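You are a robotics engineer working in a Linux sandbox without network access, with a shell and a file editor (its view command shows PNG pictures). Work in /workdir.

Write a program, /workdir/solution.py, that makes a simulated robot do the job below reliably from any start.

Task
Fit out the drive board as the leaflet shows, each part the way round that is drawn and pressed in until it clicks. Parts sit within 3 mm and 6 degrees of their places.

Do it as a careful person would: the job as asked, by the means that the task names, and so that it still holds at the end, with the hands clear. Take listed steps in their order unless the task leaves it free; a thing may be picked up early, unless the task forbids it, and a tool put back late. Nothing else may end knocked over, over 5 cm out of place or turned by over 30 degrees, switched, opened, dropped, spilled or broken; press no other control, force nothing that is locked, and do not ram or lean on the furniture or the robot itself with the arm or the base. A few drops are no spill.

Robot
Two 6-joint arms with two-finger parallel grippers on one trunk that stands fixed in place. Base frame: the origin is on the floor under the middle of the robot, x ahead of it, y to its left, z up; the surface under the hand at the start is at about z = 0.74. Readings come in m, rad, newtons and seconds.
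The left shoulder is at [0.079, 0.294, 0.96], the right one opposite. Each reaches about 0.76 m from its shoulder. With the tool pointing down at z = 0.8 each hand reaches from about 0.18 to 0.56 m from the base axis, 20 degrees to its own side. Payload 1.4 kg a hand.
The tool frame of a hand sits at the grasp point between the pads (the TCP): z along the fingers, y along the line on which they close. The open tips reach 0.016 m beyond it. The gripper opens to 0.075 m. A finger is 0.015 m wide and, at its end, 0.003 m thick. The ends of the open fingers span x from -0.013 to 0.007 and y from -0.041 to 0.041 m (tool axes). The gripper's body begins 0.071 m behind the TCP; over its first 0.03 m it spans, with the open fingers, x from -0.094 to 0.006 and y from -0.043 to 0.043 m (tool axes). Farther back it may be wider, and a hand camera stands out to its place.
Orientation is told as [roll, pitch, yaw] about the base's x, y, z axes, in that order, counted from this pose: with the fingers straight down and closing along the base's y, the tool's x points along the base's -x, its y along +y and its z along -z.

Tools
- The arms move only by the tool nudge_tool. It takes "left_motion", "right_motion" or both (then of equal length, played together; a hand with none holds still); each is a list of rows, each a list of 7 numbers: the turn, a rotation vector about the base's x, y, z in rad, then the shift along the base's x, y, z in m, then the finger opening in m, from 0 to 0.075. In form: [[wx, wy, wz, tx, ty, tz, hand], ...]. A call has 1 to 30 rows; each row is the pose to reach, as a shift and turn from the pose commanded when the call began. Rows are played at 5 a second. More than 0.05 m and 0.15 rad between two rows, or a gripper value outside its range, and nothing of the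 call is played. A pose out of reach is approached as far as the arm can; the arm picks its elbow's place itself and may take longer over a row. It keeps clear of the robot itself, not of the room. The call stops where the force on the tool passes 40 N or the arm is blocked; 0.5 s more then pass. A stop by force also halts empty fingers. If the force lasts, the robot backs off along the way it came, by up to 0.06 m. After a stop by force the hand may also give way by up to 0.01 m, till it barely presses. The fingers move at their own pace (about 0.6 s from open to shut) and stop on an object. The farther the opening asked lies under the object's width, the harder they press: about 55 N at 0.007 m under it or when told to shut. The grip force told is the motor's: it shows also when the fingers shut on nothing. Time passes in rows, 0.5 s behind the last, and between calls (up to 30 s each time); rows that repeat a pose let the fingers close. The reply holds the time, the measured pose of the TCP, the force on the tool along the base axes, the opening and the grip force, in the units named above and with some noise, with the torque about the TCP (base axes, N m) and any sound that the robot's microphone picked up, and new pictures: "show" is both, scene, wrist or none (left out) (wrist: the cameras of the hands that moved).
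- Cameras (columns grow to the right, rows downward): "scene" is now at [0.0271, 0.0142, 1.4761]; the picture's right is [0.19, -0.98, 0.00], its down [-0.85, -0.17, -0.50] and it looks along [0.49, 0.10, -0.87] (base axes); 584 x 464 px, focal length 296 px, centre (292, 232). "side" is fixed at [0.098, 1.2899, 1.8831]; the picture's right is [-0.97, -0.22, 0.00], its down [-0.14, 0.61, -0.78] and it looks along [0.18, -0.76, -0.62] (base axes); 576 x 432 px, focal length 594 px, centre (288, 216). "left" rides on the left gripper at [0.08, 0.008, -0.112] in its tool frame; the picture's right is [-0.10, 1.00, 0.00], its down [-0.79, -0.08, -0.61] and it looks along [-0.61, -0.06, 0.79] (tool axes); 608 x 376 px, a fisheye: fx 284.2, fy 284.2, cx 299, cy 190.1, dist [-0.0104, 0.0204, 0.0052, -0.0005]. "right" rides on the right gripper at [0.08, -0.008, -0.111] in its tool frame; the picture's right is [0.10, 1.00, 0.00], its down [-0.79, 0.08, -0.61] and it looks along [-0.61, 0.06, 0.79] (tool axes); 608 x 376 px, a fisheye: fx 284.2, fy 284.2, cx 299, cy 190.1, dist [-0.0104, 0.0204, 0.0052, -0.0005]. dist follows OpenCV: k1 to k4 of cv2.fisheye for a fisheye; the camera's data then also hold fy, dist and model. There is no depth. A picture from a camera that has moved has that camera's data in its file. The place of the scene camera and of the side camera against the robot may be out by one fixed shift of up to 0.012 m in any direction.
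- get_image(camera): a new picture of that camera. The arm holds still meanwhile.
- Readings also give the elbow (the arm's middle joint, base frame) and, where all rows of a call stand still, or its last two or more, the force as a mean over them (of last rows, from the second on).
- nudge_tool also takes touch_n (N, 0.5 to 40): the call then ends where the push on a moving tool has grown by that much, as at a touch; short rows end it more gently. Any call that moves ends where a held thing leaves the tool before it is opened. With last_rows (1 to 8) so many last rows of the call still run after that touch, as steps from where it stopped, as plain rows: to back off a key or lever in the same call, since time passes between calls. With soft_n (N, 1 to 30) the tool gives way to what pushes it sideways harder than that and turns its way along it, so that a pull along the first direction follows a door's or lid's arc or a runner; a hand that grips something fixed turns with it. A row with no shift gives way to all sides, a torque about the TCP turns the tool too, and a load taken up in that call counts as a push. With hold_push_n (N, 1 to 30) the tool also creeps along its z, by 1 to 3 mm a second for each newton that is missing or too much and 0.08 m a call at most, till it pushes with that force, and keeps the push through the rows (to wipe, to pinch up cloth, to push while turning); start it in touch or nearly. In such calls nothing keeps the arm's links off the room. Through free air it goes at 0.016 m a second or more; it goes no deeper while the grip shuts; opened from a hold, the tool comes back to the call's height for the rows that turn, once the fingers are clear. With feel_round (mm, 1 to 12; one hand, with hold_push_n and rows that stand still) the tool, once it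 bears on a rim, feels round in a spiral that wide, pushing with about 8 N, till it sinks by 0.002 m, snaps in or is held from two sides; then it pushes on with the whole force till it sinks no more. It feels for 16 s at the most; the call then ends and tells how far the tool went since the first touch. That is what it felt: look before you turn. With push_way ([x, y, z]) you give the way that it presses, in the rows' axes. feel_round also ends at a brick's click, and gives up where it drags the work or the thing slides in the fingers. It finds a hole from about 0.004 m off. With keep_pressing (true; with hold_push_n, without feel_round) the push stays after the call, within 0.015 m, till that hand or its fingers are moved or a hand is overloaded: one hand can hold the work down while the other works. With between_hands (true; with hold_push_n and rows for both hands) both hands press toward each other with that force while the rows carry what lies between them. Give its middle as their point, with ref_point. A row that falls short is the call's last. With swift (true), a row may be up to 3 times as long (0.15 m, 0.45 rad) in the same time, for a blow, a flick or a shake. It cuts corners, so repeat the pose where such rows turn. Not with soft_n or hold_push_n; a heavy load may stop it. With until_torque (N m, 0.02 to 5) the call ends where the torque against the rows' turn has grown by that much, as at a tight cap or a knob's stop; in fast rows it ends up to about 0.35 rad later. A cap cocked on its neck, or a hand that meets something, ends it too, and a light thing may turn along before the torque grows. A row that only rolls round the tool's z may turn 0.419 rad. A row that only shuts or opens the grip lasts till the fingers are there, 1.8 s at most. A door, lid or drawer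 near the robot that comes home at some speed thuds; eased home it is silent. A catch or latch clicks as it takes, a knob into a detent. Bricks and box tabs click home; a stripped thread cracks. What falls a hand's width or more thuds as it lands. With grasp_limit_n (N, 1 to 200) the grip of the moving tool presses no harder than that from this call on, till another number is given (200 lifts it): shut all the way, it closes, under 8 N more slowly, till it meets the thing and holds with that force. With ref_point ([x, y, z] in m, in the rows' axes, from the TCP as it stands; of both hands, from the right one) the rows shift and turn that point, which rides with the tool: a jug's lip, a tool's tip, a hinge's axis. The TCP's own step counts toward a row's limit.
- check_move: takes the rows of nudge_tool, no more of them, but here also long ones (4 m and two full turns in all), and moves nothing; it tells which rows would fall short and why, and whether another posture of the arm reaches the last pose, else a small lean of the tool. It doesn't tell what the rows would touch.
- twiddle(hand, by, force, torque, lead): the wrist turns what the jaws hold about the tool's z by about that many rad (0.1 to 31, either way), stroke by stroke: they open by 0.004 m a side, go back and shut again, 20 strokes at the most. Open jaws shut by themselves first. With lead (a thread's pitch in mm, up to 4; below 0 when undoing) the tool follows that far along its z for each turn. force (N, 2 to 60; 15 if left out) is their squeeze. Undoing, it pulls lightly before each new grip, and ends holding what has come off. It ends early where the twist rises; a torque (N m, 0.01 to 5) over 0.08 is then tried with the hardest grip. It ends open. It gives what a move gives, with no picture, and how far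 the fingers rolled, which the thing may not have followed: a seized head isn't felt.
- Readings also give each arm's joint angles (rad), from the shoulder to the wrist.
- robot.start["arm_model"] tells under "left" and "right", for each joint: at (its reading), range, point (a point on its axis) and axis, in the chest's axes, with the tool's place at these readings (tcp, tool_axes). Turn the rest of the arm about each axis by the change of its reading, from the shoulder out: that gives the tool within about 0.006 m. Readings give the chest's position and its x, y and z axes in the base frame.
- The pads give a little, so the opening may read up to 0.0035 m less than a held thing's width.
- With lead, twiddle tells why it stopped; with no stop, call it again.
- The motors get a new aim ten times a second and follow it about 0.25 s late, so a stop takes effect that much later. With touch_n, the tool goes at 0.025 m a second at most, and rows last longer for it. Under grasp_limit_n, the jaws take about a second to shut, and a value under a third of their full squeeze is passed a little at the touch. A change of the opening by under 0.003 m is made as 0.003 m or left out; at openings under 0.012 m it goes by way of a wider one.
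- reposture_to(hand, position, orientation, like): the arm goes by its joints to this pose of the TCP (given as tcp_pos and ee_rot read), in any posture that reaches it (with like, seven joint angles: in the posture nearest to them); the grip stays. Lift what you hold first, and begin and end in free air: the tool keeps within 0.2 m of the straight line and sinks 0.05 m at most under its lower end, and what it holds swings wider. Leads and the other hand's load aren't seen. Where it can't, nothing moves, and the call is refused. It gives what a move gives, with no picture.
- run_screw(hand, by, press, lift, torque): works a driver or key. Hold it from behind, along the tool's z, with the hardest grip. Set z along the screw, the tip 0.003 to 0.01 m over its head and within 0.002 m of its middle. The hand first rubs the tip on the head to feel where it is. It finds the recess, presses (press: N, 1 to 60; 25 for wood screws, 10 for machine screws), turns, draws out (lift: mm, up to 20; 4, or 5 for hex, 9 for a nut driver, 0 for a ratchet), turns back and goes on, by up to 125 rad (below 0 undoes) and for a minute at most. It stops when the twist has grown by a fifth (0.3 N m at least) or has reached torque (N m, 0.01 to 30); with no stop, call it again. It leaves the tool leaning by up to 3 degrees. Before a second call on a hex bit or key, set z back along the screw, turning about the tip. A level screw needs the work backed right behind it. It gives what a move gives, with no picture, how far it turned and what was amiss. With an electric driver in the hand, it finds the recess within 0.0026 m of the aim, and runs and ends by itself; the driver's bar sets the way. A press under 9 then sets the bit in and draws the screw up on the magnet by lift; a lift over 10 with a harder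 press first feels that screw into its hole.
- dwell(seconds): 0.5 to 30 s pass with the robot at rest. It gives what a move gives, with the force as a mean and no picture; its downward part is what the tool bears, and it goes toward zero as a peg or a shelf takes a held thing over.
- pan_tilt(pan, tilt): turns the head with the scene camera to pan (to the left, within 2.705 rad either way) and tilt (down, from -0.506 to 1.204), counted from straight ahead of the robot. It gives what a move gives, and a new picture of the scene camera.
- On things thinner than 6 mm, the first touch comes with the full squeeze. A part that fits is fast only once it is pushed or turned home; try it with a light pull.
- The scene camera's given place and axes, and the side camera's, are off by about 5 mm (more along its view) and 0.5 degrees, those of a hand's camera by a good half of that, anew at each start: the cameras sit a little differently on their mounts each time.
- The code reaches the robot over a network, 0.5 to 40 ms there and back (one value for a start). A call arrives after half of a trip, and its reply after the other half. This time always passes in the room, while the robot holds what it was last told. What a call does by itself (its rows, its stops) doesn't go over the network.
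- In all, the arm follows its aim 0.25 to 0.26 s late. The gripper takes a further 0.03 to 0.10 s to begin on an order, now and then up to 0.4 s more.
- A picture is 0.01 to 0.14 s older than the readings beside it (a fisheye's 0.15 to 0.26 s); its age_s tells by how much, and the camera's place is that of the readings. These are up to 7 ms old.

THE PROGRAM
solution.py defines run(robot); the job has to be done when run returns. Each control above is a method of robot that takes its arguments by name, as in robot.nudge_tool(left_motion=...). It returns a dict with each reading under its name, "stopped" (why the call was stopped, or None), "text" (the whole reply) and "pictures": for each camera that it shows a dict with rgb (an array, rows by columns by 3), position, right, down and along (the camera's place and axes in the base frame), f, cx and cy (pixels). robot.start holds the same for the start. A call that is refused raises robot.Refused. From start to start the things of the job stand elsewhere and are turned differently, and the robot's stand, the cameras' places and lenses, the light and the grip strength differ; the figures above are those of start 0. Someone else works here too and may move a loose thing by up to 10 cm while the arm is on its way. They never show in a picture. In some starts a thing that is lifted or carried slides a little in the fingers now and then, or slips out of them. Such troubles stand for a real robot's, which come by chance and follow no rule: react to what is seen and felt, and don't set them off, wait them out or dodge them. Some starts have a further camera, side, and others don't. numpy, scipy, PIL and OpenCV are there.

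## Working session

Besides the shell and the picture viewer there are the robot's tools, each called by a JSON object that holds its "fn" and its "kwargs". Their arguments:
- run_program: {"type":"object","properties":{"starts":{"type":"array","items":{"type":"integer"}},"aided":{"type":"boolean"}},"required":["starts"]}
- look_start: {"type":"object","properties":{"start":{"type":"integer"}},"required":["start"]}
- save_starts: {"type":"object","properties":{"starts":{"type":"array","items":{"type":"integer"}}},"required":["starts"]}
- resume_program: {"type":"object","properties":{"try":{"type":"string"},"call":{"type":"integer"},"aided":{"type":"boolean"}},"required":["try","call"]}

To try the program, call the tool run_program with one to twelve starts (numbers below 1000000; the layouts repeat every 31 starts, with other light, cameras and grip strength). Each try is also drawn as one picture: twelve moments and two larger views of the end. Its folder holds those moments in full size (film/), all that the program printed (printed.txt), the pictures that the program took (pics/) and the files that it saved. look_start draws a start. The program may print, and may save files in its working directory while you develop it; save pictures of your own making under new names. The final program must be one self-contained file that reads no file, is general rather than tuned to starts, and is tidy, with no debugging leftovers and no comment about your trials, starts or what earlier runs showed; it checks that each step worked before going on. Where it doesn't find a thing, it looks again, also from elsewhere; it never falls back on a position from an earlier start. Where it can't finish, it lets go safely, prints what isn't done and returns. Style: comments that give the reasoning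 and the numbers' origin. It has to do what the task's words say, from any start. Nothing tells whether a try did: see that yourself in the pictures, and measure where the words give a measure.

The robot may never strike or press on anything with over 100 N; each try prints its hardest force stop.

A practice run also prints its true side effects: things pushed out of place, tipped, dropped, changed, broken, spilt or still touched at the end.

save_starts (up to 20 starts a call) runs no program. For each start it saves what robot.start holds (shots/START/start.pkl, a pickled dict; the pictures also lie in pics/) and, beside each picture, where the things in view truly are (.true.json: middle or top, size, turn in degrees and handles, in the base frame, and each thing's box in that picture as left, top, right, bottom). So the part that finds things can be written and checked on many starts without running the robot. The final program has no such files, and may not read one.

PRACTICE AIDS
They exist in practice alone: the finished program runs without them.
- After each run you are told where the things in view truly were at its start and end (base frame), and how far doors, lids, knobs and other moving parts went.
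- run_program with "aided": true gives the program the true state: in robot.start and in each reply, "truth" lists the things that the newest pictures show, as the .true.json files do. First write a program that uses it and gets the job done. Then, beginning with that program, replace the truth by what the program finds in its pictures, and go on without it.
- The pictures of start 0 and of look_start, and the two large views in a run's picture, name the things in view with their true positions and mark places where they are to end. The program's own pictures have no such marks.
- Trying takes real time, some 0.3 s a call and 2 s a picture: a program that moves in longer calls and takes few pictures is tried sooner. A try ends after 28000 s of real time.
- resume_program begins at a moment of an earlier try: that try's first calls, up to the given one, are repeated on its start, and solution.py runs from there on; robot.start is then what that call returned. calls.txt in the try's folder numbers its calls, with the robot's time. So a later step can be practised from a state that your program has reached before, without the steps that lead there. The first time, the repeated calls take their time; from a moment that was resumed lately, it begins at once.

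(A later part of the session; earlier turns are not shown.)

```bash
cd /workdir && cat src/i_job.py src/j_run.py
```

```text
# ---------------------------------------------------------------- the job

# Where parts may be set down: between the board and the bench's front edge, in the board's frame.
STAGE = np.array([(-0.215, -0.3, 0), (0, -0.3, 0), (0, 0.27, 0), (-0.215, 0.27, 0)])
# Looks of the left hand, mirrored for the right one: the point in the board's frame, then the arguments of from_side.
FIRST_LOOKS = [((-0.16, 0.22), 20, 25, 0.3), ((0.07, 0.17), -15, 25, 0.3), ((-0.13, 0.03), 0, 25, 0.3), ((-0.02, 0.06), -85, 35, 0.27)]
FURTHER_LOOKS = [((0.13, 0.05), -70, 30, 0.24), ((0.1, 0.24), 0, 20, 0.24), ((-0.17, 0.08), -60, 20, 0.24),
                 ((-0.08, 0.27), -30, 20, 0.24), ((0, 0.05), 0, 10, 0.24), ((-0.1, 0.2), -110, 30, 0.24)]
# Attempts at a socket: the steps of force (N), a shift across the slot, and rocking turns. Push fits take 6 to 30 N, but
# a part that won't go mostly sits on the rim, as the pictures may be a millimetre out, or it is in but tilted.
ROCKS = 3 * DEG * np.array([EX, -EX, EY, -EY])
ATTEMPTS = [((15, 21, 25), 0, ()), ((15, 21, 25), 0.9 * MM, ROCKS), ((15, 21, 26, 30), -0.9 * MM, ROCKS)]
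MOST_STROKES = 24


class Job:
    def __init__(self, robot):
        self.robot, self.bench = robot, Bench()
        self.arms = [Arm(robot, name) for name in SIDES]
        self.arms[0].other, self.arms[1].other = self.arms[::-1]
        self.dislikes = {}  # for each kind, what its holds cost extra after they failed, by arm and hold
        self.tried = None  # the kind, arm and hold that are being tried
        self.strokes = []

    # ------------------------------------------------------------ looking

    def park(self, arm):
        if gap(arm.T, parking(arm.side))[0] > 0.04:
            travel(arm, parking(arm.side), self.bench.relief())

    def face(self, arm, point, wish):
        """Turn a hand's camera on a patch of the bench."""
        patch = point + 0.025 * np.array([(x, y, 0.2) for x in (-1, 0, 1) for y in (-1, 0, 1)])
        relief = self.bench.relief()
        travel(arm, viewpoint(arm, patch, wish, relief, self.bench.scene(), [arm.other.T]), relief, WIDEST)

    def on_bench(self, arm, x, y):
        return carry(self.bench.board, (x, arm.side * y, -BOARD_HEIGHT))

    def survey(self):
        """Find the board with the head's camera, and all else with the hands' cameras, which learn their errors on it."""
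        bench = self.bench
        for arm in self.arms:
            self.park(arm)
        overview = View(self.robot.pan_tilt(pan=0.0, tilt=1.0)["pictures"]["scene"])
        bench.find_board(overview)
        bench.find_leaflets(overview)
        for arm in self.arms:
            views = []
            for place, heading, slope, distance in FIRST_LOOKS:
                self.face(arm, self.on_bench(arm, *place), from_side(arm.side * heading, slope, distance))
                views.append(arm.picture())
                bench.balance(views[-1])
            self.park(arm)
            arm.fit_mount(views)
            for k in (2, 3, 1, 0):
                arm.local = np.zeros(6)
                arm.place(views[k])
                bench.balance(views[k])
                if not arm.errors.sights:
                    bench.aim_at_board(views[k])
                bench.locate_camera(arm, views[k], reaches=(10, 6, 3, 2))
                gain = bench.balance(views[k])
                arm.gain = gain if arm.gain is None else arm.gain
            arm.local = np.zeros(6)
            bench.views += views
        bench.review()

    def look(self, arm):
        """A picture from a hand. The board in it tells where the hand truly is."""
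        for _ in range(2):  # once more if the board doesn't fit, for the arm may still have been swaying
            view = arm.picture()
            bare = view.hand + [(shape, inverse(view.T) @ T) for shape, T in whole_hand(arm.other.T, arm.other.opening)]
            view.hand = bare + [(a.load.kind.shape, inverse(view.T) @ a.load_pose) for a in self.arms if a.load]
            self.bench.balance(view)
            if self.bench.locate_camera(arm, view, reaches=(8, 4, 2)):
                break
        view.hand = bare
        return view

    def seek(self, kinds):
        """Look round the places of things that have moved, then all over the bench, till those kinds are complete."""
        bench, looks = self.bench, []
        for thing in [t for t in bench.things if not t.sure]:
            arm = min(self.arms, key=lambda a: np.linalg.norm(shoulder(a.side) - thing.middle))
            looks += [(arm, np.r_[thing.middle[:2], BENCH], arm.side * heading, 20, 0.26) for heading in (0, -70)]
        first = len(looks)
        for group in (FURTHER_LOOKS[:1], FURTHER_LOOKS[1:]):
            looks += [(arm, self.on_bench(arm, *place), arm.side * heading, *more) for arm in self.arms for place, heading, *more in group]
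        for count, (arm, point, *side) in enumerate(looks, 1):
            self.park(arm.other)
            self.face(arm, point, from_side(*side))
            bench.views.append(self.look(arm))
            if count >= first:
                bench.review()
                if not any(map(bench.lacks, kinds)):
                    return
        bench.views = []
        raise Trouble("not in sight: " + ", ".join(kind.name for kind in kinds if bench.lacks(kind)))

    def refit(self, arm, thing):
        """Fit a thing that is at rest in a new picture. Without the board in view, it gives the hand's height."""
        view, others = self.look(arm), self.bench.scene(thing)
        prior = stiffness((0.6, 0.6, 5), (4, 4, 0.8 if view.placed else 3))
        fit = fit_part([view], thing.kind, thing.T, prior, others, (8, 4, 2))
        score = agreement([view], thing.kind, fit.T, others)
        self.bench.views = [view]
        if Edges(view, thing.kind.shape, thing.T, others, 2).sharp.sum() < 10:
            return score  # it is hidden from here, so the picture tells nothing about it
        if score < PRESENT:
            thing.sure = False
            raise Trouble(f"the {thing.kind.name} isn't where it was")
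        rise = 0 if view.placed else (carry(fit.T, thing.kind.middle) - thing.middle)[2]
        arm.local[5] -= rise
        thing.T = fit.T
        thing.check_way_round([view], others)
        thing.T = shifted(thing.T, -rise * EZ)
        return score

    def find_load(self, arm, earlier=0):
        """Measure how a part sits in the jaws, and tell how well that agrees with the pictures.

        That takes both hands' cameras: the holding hand's own one judges depth too poorly. If the earlier agreement is
        given, the hold is only refined, unless the pictures now agree so much worse that the part may have slipped.
        """
        views = [self.look(arm), self.look(arm.other)]
        kind, others, tool = arm.load.kind, self.bench.scene(), arm.T
        # Between the pads it slides and turns about the line on which they close, and it rocks a little.
        prior = stiffness((2, 3, 1.5), (2.5, 0.6, 2.5), tool)
        fits = [fit_part(views, kind, arm.load_pose, prior * (6 if earlier else 1), others, (6, 3, 2)).T]
        scores = [agreement(views, kind, fits[0], others)]
        if not earlier or scores[0] < 0.85 * earlier:
            slipped = sorted(tool @ SLIPS @ inverse(arm.hold), key=lambda T: -agreement(views, kind, T, others))
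            fits += [fit_part(views, kind, T, prior, others, (6, 3, 2)).T for T in slipped[:4]]
            scores += [agreement(views, kind, T, others) - 0.03 for T in fits[1:]]  # a slip has to be clearly better
        if max(scores) > PRESENT:
            arm.load.T = fits[np.argmax(scores)]
            is_turned = arm.load.check_way_round(views, others)
            arm.hold = inverse(arm.load.T) @ tool
            if is_turned:
                raise Trouble(f"the {kind.name} is another way round than it seemed")
        return max(scores)

    # ------------------------------------------------------------ handling

    def take(self, thing, pick, aside):
        """Come down on a part with two looks on the way, grasp it and lift it."""
        arm, hold, relief = pick.arm, pick.hold, self.bench.relief(thing)
        plays = [play for play in (0.014, 0.01) if relief.room(carry(thing.T @ hold, hand_points(pick.span + play)[0]), 3) > MM]
        self.tried = thing.kind, arm, pick.number
        self.park(arm.other)
        travel(arm, shifted(thing.T @ hold, HOVER * EZ), self.bench.relief(), pick.span + max(plays, default=0.007))
        for height, step in ((0.012, 0.015), (0, 0.008)):
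            planned = thing.T
            self.refit(arm, thing)
            distance, angle = gap(planned @ hold, thing.T @ hold)
            if distance > 0.008 or angle > 10 * DEG:
                raise Trouble(f"the {thing.kind.name} lies otherwise than it seemed")
            arm.go(shifted(thing.T @ hold, height * EZ), step, within=0.01 if height else 0.001)
        self.grasp(arm, thing, thing.T, pick.number, pick.span)
        self.bench.take(thing)
        if aside or pick.span != holds_of(thing.kind).width[pick.number]:
            arm.meant = None
        lift(arm, 0.036)
        arm.popped = None  # if a part came out of a socket just now, it is the one in the hand

    def grasp(self, arm, thing, T, number, span):
        """Shut the jaws on a part at pose T. They centre it and mostly turn it square; the pads give by up to 3.5 mm."""
        holds, opened = holds_of(thing.kind), arm.jaws
        hold, width = holds.T[number], holds.width[number]
        arm.wait(3, jaws=0)
        # Jaws that close along the pins may pass over them, and then hold the body alone.
        body = thing.kind.grips[0][0].points @ hold[:3, 1]
        if abs(hold[2, 1]) > 0.9 and arm.opening < np.ptp(body) + 1.5 * MM:
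            hold, width = shifted(hold, hold[:3, 1] * (body.mean() - hold[:3, 3] @ hold[:3, 1])), round(np.ptp(body), 4)
        if not width - 4 * MM < arm.opening < span + 1.5 * MM:
            arm.wait(3, jaws=max(opened, arm.opening + 0.006))
            thing.sure, self.bench.views = False, []
            raise Trouble(f"the {arm.name} hand didn't get the {thing.kind.name} as meant")
        H, square = inverse(T) @ arm.T, arm.opening < width + 1.5 * MM
        if square:
            H = turned(H, np.cross(H[:3, 1], hold[:3, 1]), thing.kind.middle)
        arm.load, arm.width, arm.meant = thing, width if square else round(arm.opening + MM, 3), number
        arm.hold = shifted(H, H[:3, 1] * ((hold - H)[:3, 3] @ H[:3, 1]))

    def let_go(self, arm, T, seat=None):
        """Open, lift the hand and look whether the part has stayed at pose T."""
        thing, arm.load = arm.load, None
        thing.T, thing.seat = T, seat
        self.bench.things.append(thing)
        arm.wait(3, jaws=arm.opening + 0.008)
        lift(arm, HOVER)
        self.refit(arm, thing)

    def set_down(self, arm, T):
        self.park(arm.other)
        travel(arm, shifted(T, 0.02 * EZ) @ arm.hold, self.bench.relief())
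        self.look(arm)
        arm.go(T @ arm.hold, step=0.008, within=0.001)
        self.let_go(arm, settled(arm.load.kind, arm.load_pose))

    def hand_over(self, giver, number, meeting):
        """The other hand comes up along its fingers, guided by its own camera, and shuts before this one opens."""
        taker, thing, relief = giver.other, giver.load, self.bench.relief()
        hold, width = holds_of(thing.kind).T[number], holds_of(thing.kind).width[number]
        self.tried = thing.kind, taker, number
        self.park(taker)
        travel(giver, meeting @ giver.hold, relief)
        travel(taker, giver.load_pose @ hold @ STANDOFF, relief, width + PASSING_PLAY)
        self.find_load(giver)
        holds = holds_of(thing.kind)
        cramped = taker.ease(np.array([giver.load_pose @ hold, giver.load_pose @ hold @ STANDOFF])).min() < 0.07
        if cramped or holds.passing_costs(giver.hold, giver.width, -MM)[holds.takers == number] == np.inf:
            raise Trouble(f"the {thing.kind.name} has slid in the {giver.name} hand")
        try:
            for back, within in ((0.028, 0.01), (0, 0.001), (0, 0.001)):
                view = self.look(taker)
                prior = stiffness(1.2, 2 if view.placed else 4)
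                seen = fit_part([view], thing.kind, giver.load_pose, prior, self.bench.scene(), (10, 6, 3, 2)).T
                target = seen @ hold @ pose(p=-back * EZ)
                if gap(taker.T, target)[0] > 1.2 * MM:
                    taker.go(target, step=0.012, within=within)
            if gap(taker.T, target)[0] > 4 * MM:
                raise Trouble(f"the {taker.name} hand doesn't get to the {thing.kind.name}")
            self.grasp(taker, thing, seen, number, width)
            giver.load, thing.sure = None, True
            giver.wait(3, jaws=giver.width + PASSING_PLAY)
        finally:
            empty = taker if giver.load else giver
            empty.back_off(-0.07 * empty.T[:3, 2])
        self.park(giver)

    def post_watcher(self, arm, T):
        """Set the idle hand where its camera sees the held part at pose T across the other camera's line of sight."""
        tool, points = T @ arm.hold, carry(T, surface_points(arm.load.kind.shape.solids, 9))
        sight = unit((tool @ arm.mount)[:3, 3] - points.mean(0))

        def wish(offsets):
            ways = unit(offsets)
            return np.linalg.norm(offsets, axis=1) / 0.08 + 4 * (ways @ sight) ** 2 + 3 * np.abs(ways[:, 2] - 0.55)

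        relief, scene = self.bench.relief(), self.bench.scene() + whole_hand(tool, arm.opening)
        # The robot keeps its arms apart by their commands, and the command of a press lies well beyond the part.
        rivals = [tool, shifted(tool, HOVER * EZ), arm.bearing(shifted(tool, -0.01 * EZ), inverse(arm.hold)[:3, 3], 25)]
        try:
            travel(arm.other, viewpoint(arm.other, points, wish, relief, scene, rivals), relief, WIDEST)
        except Trouble:
            return False
        return True

    def line_up(self, arm, goal, watched):
        """Bring the held part to a pose from above, in steps, with a look after each."""
        score = self.find_load(arm) if watched else 0
        for count, height in enumerate((0.006, 0, 0, 0)):
            arm.go(arm.eased(shifted(goal, height * EZ), arm.hold) @ arm.hold, step=0.01, within=0.003 if height else 0.0006)
            if watched and count < 2:
                score = self.find_load(arm, score)
            else:
                self.look(arm)
            miss = twist_between(arm.load_pose, arm.eased(goal, arm.hold))
            if not height and np.linalg.norm(miss[3:5]) < 0.7 * MM and np.linalg.norm(miss[:3]) < 1.5 * DEG:
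                break

    def plug(self, arm, seat, goal):
        """Line the part up over its socket, press it in till it clicks, and check that it stays there."""
        kind, mouth = arm.load.kind, shifted(goal, EZ * seat.depth)
        self.tried = kind, arm, arm.meant
        self.park(arm.other)
        travel(arm, shifted(mouth, 0.025 * EZ) @ arm.hold, self.bench.relief())
        watched = self.post_watcher(arm, mouth)
        for forces, shift, rocks in ATTEMPTS:
            across = shift * (EX if kind is CARD else EY)
            self.line_up(arm, shifted(mouth, 2.5 * MM * EZ + across), watched)
            arm.clicked = arm.hindered = False
            arm.play(between(arm.aim, shifted(arm.aim, EZ * (goal[2, 3] + 5 * MM - arm.load_pose[2, 3])), 0.004))
            arm.press(arm.eased(shifted(goal, across), arm.hold) @ arm.hold, inverse(arm.hold)[:3, 3], forces, rocks)
            if arm.clicked:
                return self.let_go(arm, goal, seat)
            arm.back_off(EZ * (seat.depth + 0.008), 0.008)
            if arm.hindered:
                self.park(arm.other)
                watched = False
        self.dislike(kind, arm, arm.meant)
        raise Trouble(f"the {kind.name} didn't click in")

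    def slide(self, thing, stroke):
        """Come down with the shut finger tips on or behind a part, and move it along the bench."""
        arm, tip = stroke.arm, pose(p=lowest_tips(stroke.axes[None])[0])
        self.strokes.append(stroke)
        self.park(arm.other)
        travel(arm, tips_at(stroke.axes[None], stroke.way[0] + 0.03 * EZ)[0], self.bench.relief(), 0)
        self.refit(arm, thing)
        tips = [pose(stroke.axes, point + (thing.middle - stroke.origin) * [1, 1, 0]) for point in stroke.way]
        tools = [drawn_in(arm, arm.eased(T, inverse(tip)) @ inverse(tip), 8 * MM, 1.3 * LEAST_BEND) for T in tips]
        if any(T is None for T in tools):
            raise Trouble(f"the {arm.name} arm can't reach so far")
        arm.go(shifted(tools[0], 5 * MM * EZ), step=0.008, within=0.001)
        aims = [arm.bearing(arm.reading_for(T), tip[:3, 3], stroke.force) for T in tools]
        thing.T, thing.sure, self.bench.views = shifted(thing.T, stroke.shift), False, []
        arm.play(between(arm.aim, aims[0], 0.004) + aims[:1])
        if not arm.reply["stopped"]:
            arm.play(aims[1:] + aims[-1:])
        arm.back_off(0.03 * EZ - 4 * MM * outward(arm.side, arm.T[:3, 3])[:, 0], 0.008)

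    # ------------------------------------------------------------ deciding

    def plan(self, thing, relief=None):
        """The plan for a part and the first free seat of its kind."""
        bench, kind = self.bench, thing.kind
        seat = next(seat for seat in SEATS if seat.kind is kind and not bench.is_filled(seat))
        relief = relief or bench.relief(thing)
        dislike = self.dislikes.setdefault(kind, np.zeros((2, len(holds_of(kind).T))))
        return Plan(self.arms, seat, bench.board, relief, relief.free_spots(carry(bench.board, STAGE), 4), dislike)

    def carry_on(self, arm):
        """Plug the held part in, pass it to the other hand or set it down, whichever is the cheapest way on."""
        plan, cost, goal, takers = self.plan(arm.load), np.inf, None, []
        if arm.meant is not None:
            cost, goal = plan.seat_pose(arm)
            takers = plan.takers(arm) if cost > PASSING + 0.5 else []
        stage_cost, stage = plan.stage_pose(arm) if min([cost] + [c for c, _ in takers]) > REGRASP + 2 else (np.inf, None)
        for taker_cost, number in takers:
            if taker_cost < min(cost, stage_cost):
                meeting = meeting_pose(arm, plan.holds.T[number], plan.relief)
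                if meeting is not None:
                    return self.hand_over(arm, number, meeting)
        if min(cost, stage_cost) == np.inf:
            raise Trouble(f"there is no place for the {arm.load.kind.name}")
        if cost <= stage_cost:
            return self.plug(arm, plan.seat, goal)
        return self.set_down(arm, stage)

    def fetch(self, things, aside):
        """Take the handiest of some parts. If none can be taken, make room or slide one nearer."""
        pick, thing = min(((self.plan(t).pick(t.T, aside), t) for t in things), key=lambda pair: pair[0].cost)
        if pick.cost < np.inf:
            self.take(thing, pick, aside)
        elif not any(self.get_at(t, aside) for t in things) and not any(self.get_at(t, True) for t in self.neighbours(thing)):
            raise Trouble(f"the {thing.kind.name} is out of reach")

    def neighbours(self, thing):
        others = [t for t in self.bench.loose() if t is not thing and t.kind is not CARD]
        apart = {t: np.linalg.norm(t.middle - thing.middle) for t in others}
        return sorted((t for t in others if apart[t] < 0.16), key=apart.get)

    def get_at(self, thing, aside):
        """Make one move toward a part that can't be grasped: clear a neighbour away, or slide it. Tells if there is one."""
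        bench = self.bench
        movable = {t: pick for t in self.neighbours(thing) if (pick := self.plan(t).pick(t.T, True)).cost < np.inf}
        if thing.kind is not CARD and self.plan(thing).pick(thing.T, aside).cost < np.inf:
            return False
        hindering = [t for t in movable if self.plan(thing, bench.relief(thing, t)).pick(thing.T, aside).cost < np.inf]
        stroke = Stroke(np.inf)
        if not hindering and thing.kind is not CARD and len(self.strokes) < MOST_STROKES:
            stroke = plan_stroke(self.arms, thing, bench.relief(thing), self.strokes)
            if movable and stroke.cost > 15:
                cleared = plan_stroke(self.arms, thing, bench.relief(thing, *movable), self.strokes)
                hindering = list(movable) if cleared.cost < stroke.cost - 5 else []
        if hindering:
            self.take(hindering[0], movable[hindering[0]], True)
        elif stroke.cost < np.inf:
            self.slide(thing, stroke)
        return bool(hindering) or stroke.cost < np.inf

    def will_be_awkward(self, thing):
        """Whether a part near or behind the board is much harder to take once the earlier steps are done."""
        bench, place = self.bench, [seat.kind for seat in SEATS].index(thing.kind)
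        x, y, _ = carry(inverse(bench.board), thing.middle)
        if place == 0 or x < (0 if abs(y) > 0.18 else -0.12):
            return False
        gone = [t for t in bench.loose() if t.kind in [seat.kind for seat in SEATS[:place]]]
        later = bench.relief(thing, *gone, seated=SEATS[:place])
        cost = self.plan(thing, later).pick(thing.T, False).cost
        return cost == np.inf or cost > self.plan(thing).pick(thing.T, False).cost + REGRASP

    def tidy(self):
        """The move that is due before any new part is taken. Tells whether there was one."""
        for arm in self.arms:
            if arm.popped is not None:
                self.bench.unseat(arm.popped)
                arm.popped = None
        holder = next((arm for arm in self.arms if arm.load), None)
        unsure = [t.kind for t in self.bench.things if not t.sure]
        if holder:
            self.carry_on(holder)
        elif unsure:
            self.seek(unsure)
        return bool(holder or unsure)

    def complete_survey(self):
        missing = [kind for kind in WANTED if kind.grips and self.bench.lacks(kind)]
        if missing:
            self.seek(missing)
        return True

    def gather(self):
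        """Bring forward what the card and the drivers would shut off behind the board."""
        if self.tidy():
            return False
        awkward = [t for t in self.bench.loose() if self.will_be_awkward(t)]
        if awkward:
            self.fetch(awkward, True)
        return not awkward

    def fill(self, seat):
        if self.tidy():
            return False
        if self.bench.is_filled(seat):
            return True
        things = [t for t in self.bench.loose() if t.kind is seat.kind]
        if things:
            # One that stands loose in a socket has to go first, since it bars that socket.
            self.fetch([t for t in things if self.bench.is_slotted(t.kind, t.T)] or things, False)
        else:
            self.seek([seat.kind])
        return False

    def dislike(self, kind, arm, number):
        """Add to the cost of an arm's holds that lie within 20 degrees of one that failed."""
        self.dislikes[kind][self.arms.index(arm)] += 0.7 * are_alike(holds_of(kind).T, holds_of(kind).T[number], 20)

    def recover(self):
        """After a trouble: part arms that hinder each other, note what has fallen, and distrust the hold that was tried."""
        if "other arm" in self.arms[0].reply["text"]:
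            for arm in 2 * self.arms:
                step_aside(arm, self.bench.relief())
        for arm in self.arms:
            if arm.load:
                arm.wait(2)
            if arm.has_lost_load:
                thing, arm.load = arm.load, None
                thing.T, thing.sure = settled(thing.kind, arm.load_pose), False
                self.bench.things.append(thing)
                self.bench.views, self.tried = [], None
        if self.tried:
            self.dislike(*self.tried)

    def persist(self, task, patience):
        """Make a task's moves till it says that it is done, through so many troubles. Tells whether it is."""
        for _ in range(40):
            try:
                self.tried = None
                if task():
                    return True
            except (Trouble, self.robot.Refused) as trouble:
                print("Trying again:", trouble)
                self.recover()
                patience -= 1
                if patience == 0:
                    break
        return False

    def withdraw(self):
        """Set down whatever is still held and take both hands away."""
        holder = next((arm for arm in self.arms if arm.load), None)
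        if holder:
            holder.meant = None
            self.carry_on(holder)
            return False
        self.arms.reverse()
        for arm in self.arms:
            self.park(arm)
        return True

    def work(self):
        self.survey()
        self.persist(self.complete_survey, 1)
        self.persist(self.gather, 4)
        # Each round takes in one more step, and so puts back any earlier part that has come out before it goes on.
        for count in range(1, len(STEPS) + 2):
            if not all([self.persist(functools.partial(self.fill, seat), 10) for step in STEPS[:count] for seat in step]):
                break


def run(robot):
    job = Job(robot)
    try:
        job.work()
    except (Trouble, robot.Refused) as trouble:
        print("Giving up:", trouble)
    job.persist(job.withdraw, 4)
    undone = [f"{seat.kind.name} ({seat.name})" for seat in SEATS if not job.bench.is_filled(seat)]
    print("Not done: " + ", ".join(undone) if undone else "All parts are in and have clicked.")
```

```bash
cd /workdir && cat src/e_arm.py src/h_travel.py
```

```text
# ---------------------------------------------------------------- the arms
# Lengths and joint ranges are those of robot.start["arm_model"]. Joints are counted here as: swing of the arm's
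# plane, shoulder, elbow, wrist pitch, wrist yaw and roll.

SIDES = dict(left=1, right=-1)
DOWN = np.diag([-1.0, 1.0, -1.0])
UPPER_ARM, FOREARM, FOREARM_BEND = 0.264, np.hypot(0.245, 0.06), np.arctan2(0.06, 0.245)
LINKS = np.array([(0, 0, 0), (0.02, 0, 0), (0, 0, UPPER_ARM), (0.245, 0, 0.06), (0, 0, -0.074), (0, 0, 0)])
AXES = np.array([EZ, EY, EY, EY, EX, EZ])
ZEROS = np.array([0, 0, np.pi / 2, np.pi / 2, 0, 0])
WRIST_TO_TOOL = pose(DOWN, (-0.044, 0, -0.1663))
LOWEST = np.array([-2.58, -1.535, FOREARM_BEND, -1.535, -1.535, -2.059])
HIGHEST = np.array([2.58, 2.059, 3.054, 1.535, 1.535, 2.059])
# Rough masses (kg) and their places in each link. They only give the pattern of the sag, whose size is fitted.
MASSES = np.array([0, 1.24, 0.85, 0.46, 0.35, 0.6])
MASS_PLACES = np.array([(0, 0, 0), (0, 0, 0.13), (0.12, 0, 0.055), (0.02, 0, -0.05), (0, 0, -0.03), (0, 0, -0.085)])
# Torque per angle (N m / rad) by which a joint is held off its aim, from the readings while pressing on the board.
JOINT_STIFFNESS = np.array([370, 370, 370, 12, 12, 12])
# With the elbow straighter than this (rad), millimetres of reach are big turns of the joints, and the arm bounces.
LEAST_BEND, SWINGING_BEND = 0.14, 0.42
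WIDEST = 0.075


def shoulder(side):
    return np.array([0.06, 0.3 * side, 0.96])


def aimed(heading, lean):
    """The tool's axes with the fingers leaning from straight down toward the heading, camera underneath."""
    return turn(EZ * heading) @ turn(-EY * lean) @ DOWN


def attitudes(headings, leans, rolls=(0,)):
    """The same for all pairings of some angles (degrees), and rolled about the fingers."""
    return np.array([aimed(h * DEG, a * DEG) @ turn(EZ * r * DEG) for h, a, r in itertools.product(headings, leans, rolls)])


def outward(side, point):
    """The turn that points the base's x from a shoulder toward a point."""
    x, y, _ = point - shoulder(side)
    return turn(EZ * np.arctan2(y, x))


def link_frames(side, q):
    frames = [pose(p=shoulder(side))]
    for link, axis, angle in zip(LINKS, AXES, q - ZEROS):
        frames.append(frames[-1] @ pose(turn(axis * angle), link))
    return np.array(frames[1:] + [frames[-1] @ WRIST_TO_TOOL])


def joints_for(side, T):
    """Joint angles for a tool pose or a stack of them. Beyond its reach the elbow comes out straight."""
    wrist = T @ inverse(WRIST_TO_TOOL)
    x, y, z = np.moveaxis(wrist[..., :3, 3] - shoulder(side), -1, 0)
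    swing = np.arctan2(y, x)
    c, s = np.cos(swing)[..., None], np.sin(swing)[..., None]
    out, across = c * wrist[..., 0, :] + s * wrist[..., 1, :], c * wrist[..., 1, :] - s * wrist[..., 0, :]
    pitch = np.arctan2(out[..., 2], wrist[..., 2, 2])
    r, z = np.hypot(x, y) - 0.02 + 0.074 * np.sin(pitch), z + 0.074 * np.cos(pitch)
    bend = np.arccos(np.clip((r * r + z * z - UPPER_ARM ** 2 - FOREARM ** 2) / (2 * UPPER_ARM * FOREARM), -1, 1))
    lift = np.arctan2(r, z) - np.arctan2(FOREARM * np.sin(bend), UPPER_ARM + FOREARM * np.cos(bend))
    elbow = bend + FOREARM_BEND
    return np.stack([swing, lift, elbow, pitch + np.pi - lift - elbow,
                     np.arcsin(np.clip(-across[..., 2], -1, 1)), np.arctan2(across[..., 0], across[..., 1])], -1)


def slack(q, bend=0.3):
    """How far (rad) a posture is from the nearest joint stop. The elbow counts from a bend short of straight."""
    return np.minimum(q - LOWEST - [0, 0, bend, 0, 0, 0], HIGHEST - q).min(-1)


class Errors:
    """How one arm's true tool pose differs from its readings, learnt from its camera's views of the board.

    Each joint has an offset, a sag under its load, play that the load takes up, and a scale error. The arm's foot may
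    be shifted, and the tool a little shifted and turned on the wrist.
    """

    USUAL = np.r_[np.zeros(6), 0, 0.0005, 0.0005, 0.0045, 0.0125, 0, np.zeros(21)]
    SPREAD = np.r_[0.02, 0.02, 0.02, 0.04, 0.04, 0.04, 1e-6, 0.001, 0.001, 0.004, 0.006, 0.006, np.full(6, 0.003),
                   np.full(6, 0.003), 0.008, 0.008, 0.003, np.full(3, 0.005), np.full(3, 0.0007)]
    # What the model leaves unexplained, from one posture to the next.
    SCATTER = np.diag(np.r_[np.full(3, 0.15 * DEG), np.full(3, 0.5 * MM)] ** 2)

    def __init__(self, side):
        self.side, self.values, self.sights, self.pitch = side, self.USUAL.copy(), [], 0
        self.covariance = np.diag(self.SPREAD ** 2)

    def posture(self, reading):
        """The joint angles of a reading, and what each of a joint's four errors is multiplied with there."""
        q = joints_for(self.side, reading)
        frames = link_frames(self.side, q)[:6]
        places = np.array([carry(F, p) for F, p in zip(frames, MASS_PLACES)])
        loads = np.array([np.cross(-9.81 * MASSES[j:] @ (places[j:] - F[:3, 3]), EZ) @ F[:3, :3] @ AXES[j]
                          for j, F in enumerate(frames)])
        return q, np.array([np.ones(6), loads, np.tanh(loads / 0.1), q - [0, 0.7, 1.6, 0.3, 0, 0]])

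    def predict(self, q, factors):
        """The true tool pose, and its twist for a change of each value."""
        frames = link_frames(self.side, q + (self.values[:24].reshape(4, 6) * factors).sum(0))
        T = frames[6] @ pose(turn(self.values[27:30]), self.values[30:])
        axes = np.einsum("jab,jb->ja", frames[:6, :3, :3], AXES)
        by_joint = np.c_[axes, np.cross(axes, T[:3, 3] - frames[:6, :3, 3])].T
        slopes = np.hstack([by_joint * f for f in factors] + [np.eye(6)[:, 3:], np.kron(np.eye(2), T[:3, :3])])
        return shifted(T, self.values[24:27]), slopes

    def true(self, reading):
        return self.predict(*self.posture(reading))[0]

    def doubt(self, reading):
        slopes = self.predict(*self.posture(reading))[1]
        return slopes @ self.covariance @ slopes.T + self.SCATTER

    def joints_for(self, tools):
        """Roughly what the joints read at a true pose, or at a stack of them."""
        return joints_for(self.side, pose(p=-self.values[24:27]) @ tools) - self.values[:6]

    def reading_for(self, T):
        reading = link_frames(self.side, self.joints_for(T))[6]
        for _ in range(3):
            reading = twisted(reading, twist_between(self.true(reading), T))
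        return reading

    def learn(self, reading, T, covariance):
        """Take in one more measured tool pose and fit the values again; sights that don't agree count less."""
        self.sights.append((*self.posture(reading), T, np.linalg.inv(covariance + self.SCATTER)))
        for attempt in range(3):
            normal, pull = np.diag(self.SPREAD ** -2.0), (self.USUAL - self.values) / self.SPREAD ** 2
            for q, factors, seen, weight in self.sights:
                predicted, slopes = self.predict(q, factors)
                miss = twist_between(predicted, seen)
                weight = weight / (1 + (attempt > 0) * miss @ weight @ miss / 25)
                normal, pull = normal + slopes.T @ weight @ slopes, pull + slopes.T @ weight @ miss
            self.covariance = np.linalg.inv(normal)
            self.values = self.values + self.covariance @ pull
        upright = link_frames(self.side, np.array([0, 0.9, 1.1, np.pi - 2, 0, 0]))[6]
        self.pitch = twist_between(upright, self.true(upright))[1]

    def slack(self, q, bend):
        """The slack at some joint readings, where the true elbow and wrist have to stay short of their stops too.

        If the fingers truly point inward by some pitch, the wrist is farther from the shoulder than it reads, by
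        3 mm a degree less 1.4 mm, as the hand's camera shows. That straightens the elbow and bends the wrist.
        """
        read = q[..., 2] - FOREARM_BEND
        true = np.arccos(np.clip(np.cos(read) + 7.6 * (3 * self.pitch / DEG - 1.4) * MM, -1, 1))
        wrist = q[..., 3] + 0.82 * self.pitch + (read - true) / 2
        return np.minimum.reduce([slack(q, bend), true - bend, np.pi / 2 - wrist])


class Trouble(Exception):
    """A step didn't go as planned; the caller looks again and tries anew."""


def between(A, B, step=0.04):
    """Poses from A to B in steps that a row may take."""
    twist = twist_between(A, B)
    count = int(max(np.linalg.norm(twist[3:]) / step, np.linalg.norm(twist[:3]) / (3 * step))) + 1
    return [twisted(A, twist * (k + 1) / count) for k in range(count)]


class Arm:
    """One arm. Poses that come in and go out are true ones; readings stay inside."""

    def __init__(self, robot, name):
        self.robot, self.name, self.side = robot, name, SIDES[name]
        self.errors, self.other = Errors(self.side), None
        self.jaws, self.gain, self.clicked, self.hindered = WIDEST, None, False, False
        self.popped = None  # where the tool was when a part was heard to jump out of its socket
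        self.local = np.zeros(6)  # what the newest picture adds to the learnt errors; good near this posture only
        # The thing in the jaws, the tool's pose in that thing's frame, the width held, and the planned hold's number.
        self.load = self.hold = self.width = self.meant = None
        self.take(robot.start)
        self.aim = self.reading  # the reading that the present command would lead to in free air
        self.mount = inverse(self.reading) @ View(robot.start["pictures"][name]).told

    def take(self, reply):
        self.reply = reply
        R = Rotation.from_euler("xyz", reply[self.name + "_ee_rot"]).as_matrix() @ DOWN
        self.reading = pose(R, reply[self.name + "_tcp_pos"])
        self.opening = reply[self.name + "_width"]

    @property
    def T(self):
        return twisted(self.errors.true(self.reading), self.local)

    @property
    def load_pose(self):
        return self.T @ inverse(self.hold)

    @property
    def has_lost_load(self):
        return self.load is not None and self.opening < 4 * MM

    def check_load(self):
        """Jaws that have closed further but not shut hold the part in some other way, only good for setting it down."""
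        if self.has_lost_load:
            raise Trouble(f"the {self.load.kind.name} has slipped out of the {self.name} hand")
        if self.load is not None and self.opening < self.width - 4 * MM:
            meant, self.meant, self.width = self.meant, None, round(self.opening + MM, 3)
            if meant is not None:
                raise Trouble(f"the {self.load.kind.name} has turned in the {self.name} hand")

    def reading_for(self, T):
        return self.errors.reading_for(twisted(T, -self.local))

    def ease(self, tools, bend=0.3):
        """The slack of the posture for each of some true poses."""
        return self.errors.slack(self.errors.joints_for(tools), bend)

    def eased(self, T, hold):
        """The pose T of what rides on the tool, tilted toward the arm by up to 4 degrees if the reach ends there."""
        tilted = (turned(T, -tilt * DEG * outward(self.side, T[:3, 3])[:, 1], T[:3, 3]) for tilt in range(5))
        return next((P for P in tilted if self.ease(P @ hold, 1.5 * LEAST_BEND) > 0), T)

    def play(self, aims, jaws=None, **options):
        self.jaws = self.jaws if jaws is None else float(np.clip(jaws, 0, WIDEST))
        rows = [[*map(float, twist_between(self.aim, T)), self.jaws] for T in aims]
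        reply = self.robot.nudge_tool(**{self.name + "_motion": rows}, **options)
        if "pop" in str(reply.get("heard")):
            self.popped = self.T[:3, 3]
        self.take(reply)
        self.other.take(reply)
        self.clicked |= "snap" in str(reply.get("heard"))
        # A row that the arm can't reach ends the call, and only the reply's text tells so.
        short = re.search(r"out of reach.*?row (\d+)", reply["text"])
        self.hindered |= bool(short)
        self.aim = self.reading if reply["stopped"] else [self.aim, *aims][int(short[1]) - 1 if short else -1]

    def wait(self, rows=1, jaws=None, **options):
        self.play([self.aim] * rows, jaws, **options)

    def follow(self, readings, jaws=None):
        """Go through poses in free air. Counting the rows from the last reading takes out the arm's droop."""
        while len(readings):
            self.aim = self.reading
            readings = between(self.aim, readings[0], 0.045) + readings[1:]
            angles = np.array([gap(self.aim, T)[1] for T in readings[:30]])
            count = (np.cumsum(angles > 1.6) == 0).sum()
            self.play(readings[:count], jaws)
            self.check_load()
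            distance, angle = gap(self.reading, readings[count - 1])
            if self.reply["stopped"] or distance > 0.025 or angle > 0.12:
                raise Trouble(f"the {self.name} arm fell short of its way")
            readings = readings[count:]

    def go(self, T, step, within=0.01):
        """A straight move in free air. Corrections go 0.7 of the way only, as joints that break loose overshoot."""
        target = self.reading_for(T)
        here, there = (self.errors.slack(joints_for(self.side, P), LEAST_BEND) for P in (self.reading, target))
        if there < min(here, 0) - 0.005:
            raise Trouble(f"the {self.name} arm can't reach so far")
        self.follow(between(self.reading, target, step))
        for _ in range(3):
            distance, angle = gap(self.reading, target)
            if distance > within or angle > 12 * within:
                self.follow([twisted(self.reading, 0.7 * twist_between(self.reading, target))])

    def back_off(self, way, step=0.015):
        """A straight move out of a contact, where the arm may lag behind its command."""
        self.play(between(self.aim, shifted(self.reading, way), step))

    def bearing(self, reading, point, force):
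        """The aim at which the arm, held at that reading, pushes straight down through a point of the tool's frame.

        The wrist is thirty times softer than the big joints, so an aim straight below would wind it up and tilt the
        part. Each joint is instead aimed ahead by its share of the load.
        """
        q = joints_for(self.side, reading)
        frames = link_frames(self.side, q)[:6]
        levers = np.cross(np.einsum("jab,jb->ja", frames[:, :3, :3], AXES), carry(reading, point) - frames[:, :3, 3])
        return link_frames(self.side, q - force * levers[:, 2] / JOINT_STIFFNESS)[6]

    def press(self, home, point, forces, rocks):
        """Push toward a pose, harder step by step and then rocking by some turns, till something clicks; then ease off."""
        home, force = self.reading_for(home), 0
        for most, rock in [(most, np.zeros(3)) for most in forces] + [(forces[-1], rock) for rock in rocks]:
            here = shifted(home, EZ * (self.reading[2, 3] - 2 * MM - home[2, 3]))
            here = turned(here, rock, carry(here, point))
            ramp = [self.bearing(here, point, f) for f in np.arange(most, force - 1, -3)[::-1]]
            self.play(between(self.aim, ramp[0], 0.01) + ramp[1:] + ramp[-1:] * 2)
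            force = most
            if self.clicked or self.hindered or self.reply["stopped"]:
                break
        rest = home if self.clicked else shifted(home, EZ * max(self.reading[2, 3] + 3 * MM - home[2, 3], 0))
        self.play(between(self.aim, rest, 0.015))

    def picture(self):
        """A view from the hand's camera. One row of rest first, as the picture is 0.26 s older than the readings."""
        self.wait(show="wrist")
        self.check_load()
        view = View(self.reply["pictures"][self.name], gain=self.gain)
        view.reading, view.opening = self.reading, self.opening
        self.place(view)
        return view

    def place(self, view):
        view.T = twisted(self.errors.true(view.reading), self.local) @ self.mount
        view.hand = seen_hand(inverse(self.mount), view.opening)

    def fit_mount(self, views):
        """The camera sits a few millimetres off its given place. Its own open fingers show where."""
        for view in views:
            view.T, view.hand = self.mount, []
        fingers = both_fingers(views[0].opening)
        self.mount = inverse(fit_edges(views, fingers, np.eye(4), stiffness(0.05, 3), (), (12, 6, 3)).T) @ self.mount


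# ---------------------------------------------------------------- getting about


def drawn_in(arm, T, most, bend=0.3):
    """The pose drawn toward the shoulder as far as the reach demands, or None if that takes more than so much (m)."""
    inward = -outward(arm.side, T[:3, 3])[:, 0]
    return next((P for way in np.linspace(0, most, 16) if arm.ease(P := shifted(T, way * inward), bend) > 0), None)


def raised(arm, T, height):
    """A pose over T to swing from. The wrist's friction shifts the command by millimetres, so reach is left to spare."""
    if T[2, 3] >= height and arm.ease(T, SWINGING_BEND) > 0:
        return T
    return drawn_in(arm, shifted(T, EZ * max(height - T[2, 3], 0)), 0.15, SWINGING_BEND)


def lift(arm, height):
    """Slowly straight up. Where the reach ends, the way curves toward the shoulder as the tips come clear."""
    way = []
    for rise in np.linspace(0, height, 5)[1:]:
        above, most = shifted(arm.T, rise * EZ), rise ** 2 / 0.07
        within = drawn_in(arm, above, most, 1.5 * LEAST_BEND)
        way.append(shifted(above, -most * outward(arm.side, above[:3, 3])[:, 0]) if within is None else within)
    arm.follow([arm.reading_for(T) for T in way])


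def swing_between(arm, A, B, bulge):
    """Readings from A to B in steps that a row may take. All joints turn evenly, with a bulge added on the way."""
    a, b = joints_for(arm.side, A), joints_for(arm.side, B)
    share = np.linspace(0, 1, 80)[:, None]
    joints = a + share * (b - a) + np.sin(np.pi * share) * bulge
    ease = arm.errors.slack(joints, 0.3)
    if ease.min() < min(ease[0], ease[-1], 0.1) - 0.01:
        return None
    way, last = [], A
    for T, ahead in itertools.pairwise(link_frames(arm.side, q)[6] for q in joints[1:]):
        distance, angle = gap(last, ahead)
        if distance > 0.04 or angle > 0.13:
            way.append(last := T)
    return way + [B]


def is_free(relief, arm, T, hand):
    balls = arm_points(arm.side, joints_for(arm.side, T))
    return relief.room(carry(T, hand), 14) > 0.012 and relief.room(balls[balls[:, 0] > 0.2], 45) > 0.045


def apartness(arm, T, hand, other):
    """How much farther (m) than it should the arm at a pose stays from the other arm at a pose of its own."""
    balls = [arm_points(a.side, joints_for(a.side, P)) for a, P in ((arm, T), (arm.other, other))]
    return min(cdist(*balls).min() - 0.12, cdist(carry(T, hand), balls[1]).min() - 0.065,
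               cdist(carry(other, BODY), balls[0]).min() - 0.065,
               hand_clearance(carry(inverse(other) @ T, hand), arm.other.opening) - 0.015)


def step_aside(arm, relief):
    """The step of 0.04 m that takes an arm farthest from the other one."""
    hand = np.vstack(hand_points(arm.opening))
    steps = [shifted(arm.T, 0.04 * unit(np.array(way))) for way in itertools.product((-1, 0, 1), repeat=3) if any(way)]
    steps = [T for T in steps if arm.ease(T) > 0 and is_free(relief, arm, T, hand)]
    if steps:
        arm.back_off(max(steps, key=lambda T: apartness(arm, T, hand, arm.other.T))[:3, 3] - arm.T[:3, 3])


def travel(arm, T, relief, jaws=None):
    """Up, across and down to a pose, at the least height that clears everything. The jaws move once the hand is up.

    If the direct ways are barred, as by the other arm, ever wider detours are tried.
    """
    hand = [*hand_points(arm.opening), *hand_points(arm.opening if jaws is None else jaws)]
    if arm.load:
        hand.append(carry(inverse(arm.hold), surface_points(arm.load.kind.shape.solids, 10)))
    hand, here, other, ends = np.vstack(hand), arm.T, arm.other.T, []
    # Where the hands are close at the start or at the goal, it is enough that they come no closer.
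    least = min(0, *(apartness(arm, P, hand, other) - 0.003 for P in (here, T)))

    def is_clear(P):
        return is_free(relief, arm, P, hand) and apartness(arm, P, hand, other) > least

    for height in BENCH + np.array([0.05, 0.08, 0.11, 0.14, 0.18, 0.23, 0.3]):
        A, B = raised(arm, here, height), raised(arm, T, height)
        if A is not None and B is not None and is_clear(A) and is_clear(B):
            if all(apartness(arm, P, hand, other) > least - 0.005 for P in between(here, A) + between(B, T)):
                ends.append((A, B))
    bulges = np.random.default_rng(0).normal(size=(120, 6)) * np.linspace(0.15, 0.6, 120)[:, None]
    for (A, B), bulge in [(pair, 0) for pair in ends] + list(zip(itertools.cycle(ends), bulges)):
        start, end = arm.reading if A is here else arm.reading_for(A), arm.errors.reading_for(B)
        across = swing_between(arm, start, end, bulge)
        if across and all(map(is_clear, map(arm.errors.true, across[-2::-1]))):
            arm.local = np.zeros(6)
            up = [] if A is here else between(arm.reading, start)
            down = [] if B is T else between(end, arm.reading_for(T), 0.03)
            if jaws is not None:
                arm.follow(up)
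                up = []
            if arm.ease(T, SWINGING_BEND) < 0:
                arm.follow(up + across, jaws)
                up = across = []
            arm.follow(up + across + down, jaws)
            return
    raise Trouble(f"there is no free way for the {arm.name} arm")


def parking(side):
    return pose(aimed(0.6 * side, 0), (0.27, 0.46 * side, 1.0))


LOOKING = attitudes(range(-135, 136, 15), range(-20, 71, 10), (0, 45, -45, 90, -90))
# Places in the camera's frame that lie in the upper half of its picture, clear of the fingers, and a cost for each.
SIGHTS, SIGHT_COSTS = (np.array(column) for column in zip(*[
    (distance * unit(np.array([right, -up, 1])), cost) for distance in (0.18, 0.22, 0.26, 0.3, 0.35)
    for right, up, cost in ((0, 0.21, 0), (0, 0.42, 0.3), (0.4, 0.25, 0.5), (-0.4, 0.25, 0.5))]))


def from_side(heading, slope, distance):
    """A wish for a camera that looks toward a heading, at a slope from straight down (degrees), from that far."""
    eye = -distance * aimed(heading * DEG, slope * DEG)[:, 2]
    return lambda offsets: np.linalg.norm(offsets - eye, axis=1) / 0.05


def viewpoint(arm, points, wish, relief, scene, rivals):
    """The best tool pose for seeing some points past a scene, clear of the other arm at each of its rival poses.

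    The wish gives the cost of camera places, counted from the points' middle. The hand stays higher than the
    tallest loose thing, the card in its stand, in case that has been moved.
    """
    middle, hand = points.mean(0), np.vstack(hand_points(WIDEST))
    tools = poses(LOOKING[:, None], middle - carry(arm.mount, SIGHTS) @ LOOKING.transpose(0, 2, 1))
    eyes, ease = (tools @ arm.mount)[:, :3, 3], arm.ease(tools)
    cost = wish(eyes - middle) + np.tile(SIGHT_COSTS, len(LOOKING)) + np.abs(tools[:, 2, 1]) + np.exp(-np.abs(ease) / 0.2)
    order = np.flatnonzero(ease > 0.12)
    rough = carry_all(tools[order], hand[::9])
    free = (relief.room(rough, 18) > 0.02) & (rough[..., 2].min(1) > BENCH + 0.08)
    for other in rivals:
        free[free] = hand_clearance(carry(inverse(other), rough[free]), arm.other.opening) > 0.055
    best, least = None, np.inf
    for k in sorted(order[free], key=cost.__getitem__)[:400]:
        if cost[k] >= least:
            break
        to = points - eyes[k]
        total = cost[k] + 5 * (cast(scene, eyes[k], unit(to))[0] < np.linalg.norm(to, axis=1)).mean()
        if total < least and is_free(relief, arm, shifted(tools[k], -0.01 * EZ), hand):
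            if all(apartness(arm, tools[k], hand, other) > 0.035 for other in rivals):
                best, least = tools[k], total
    if best is None:
        raise Trouble(f"the {arm.name} hand finds no place to look from")
    return best
```

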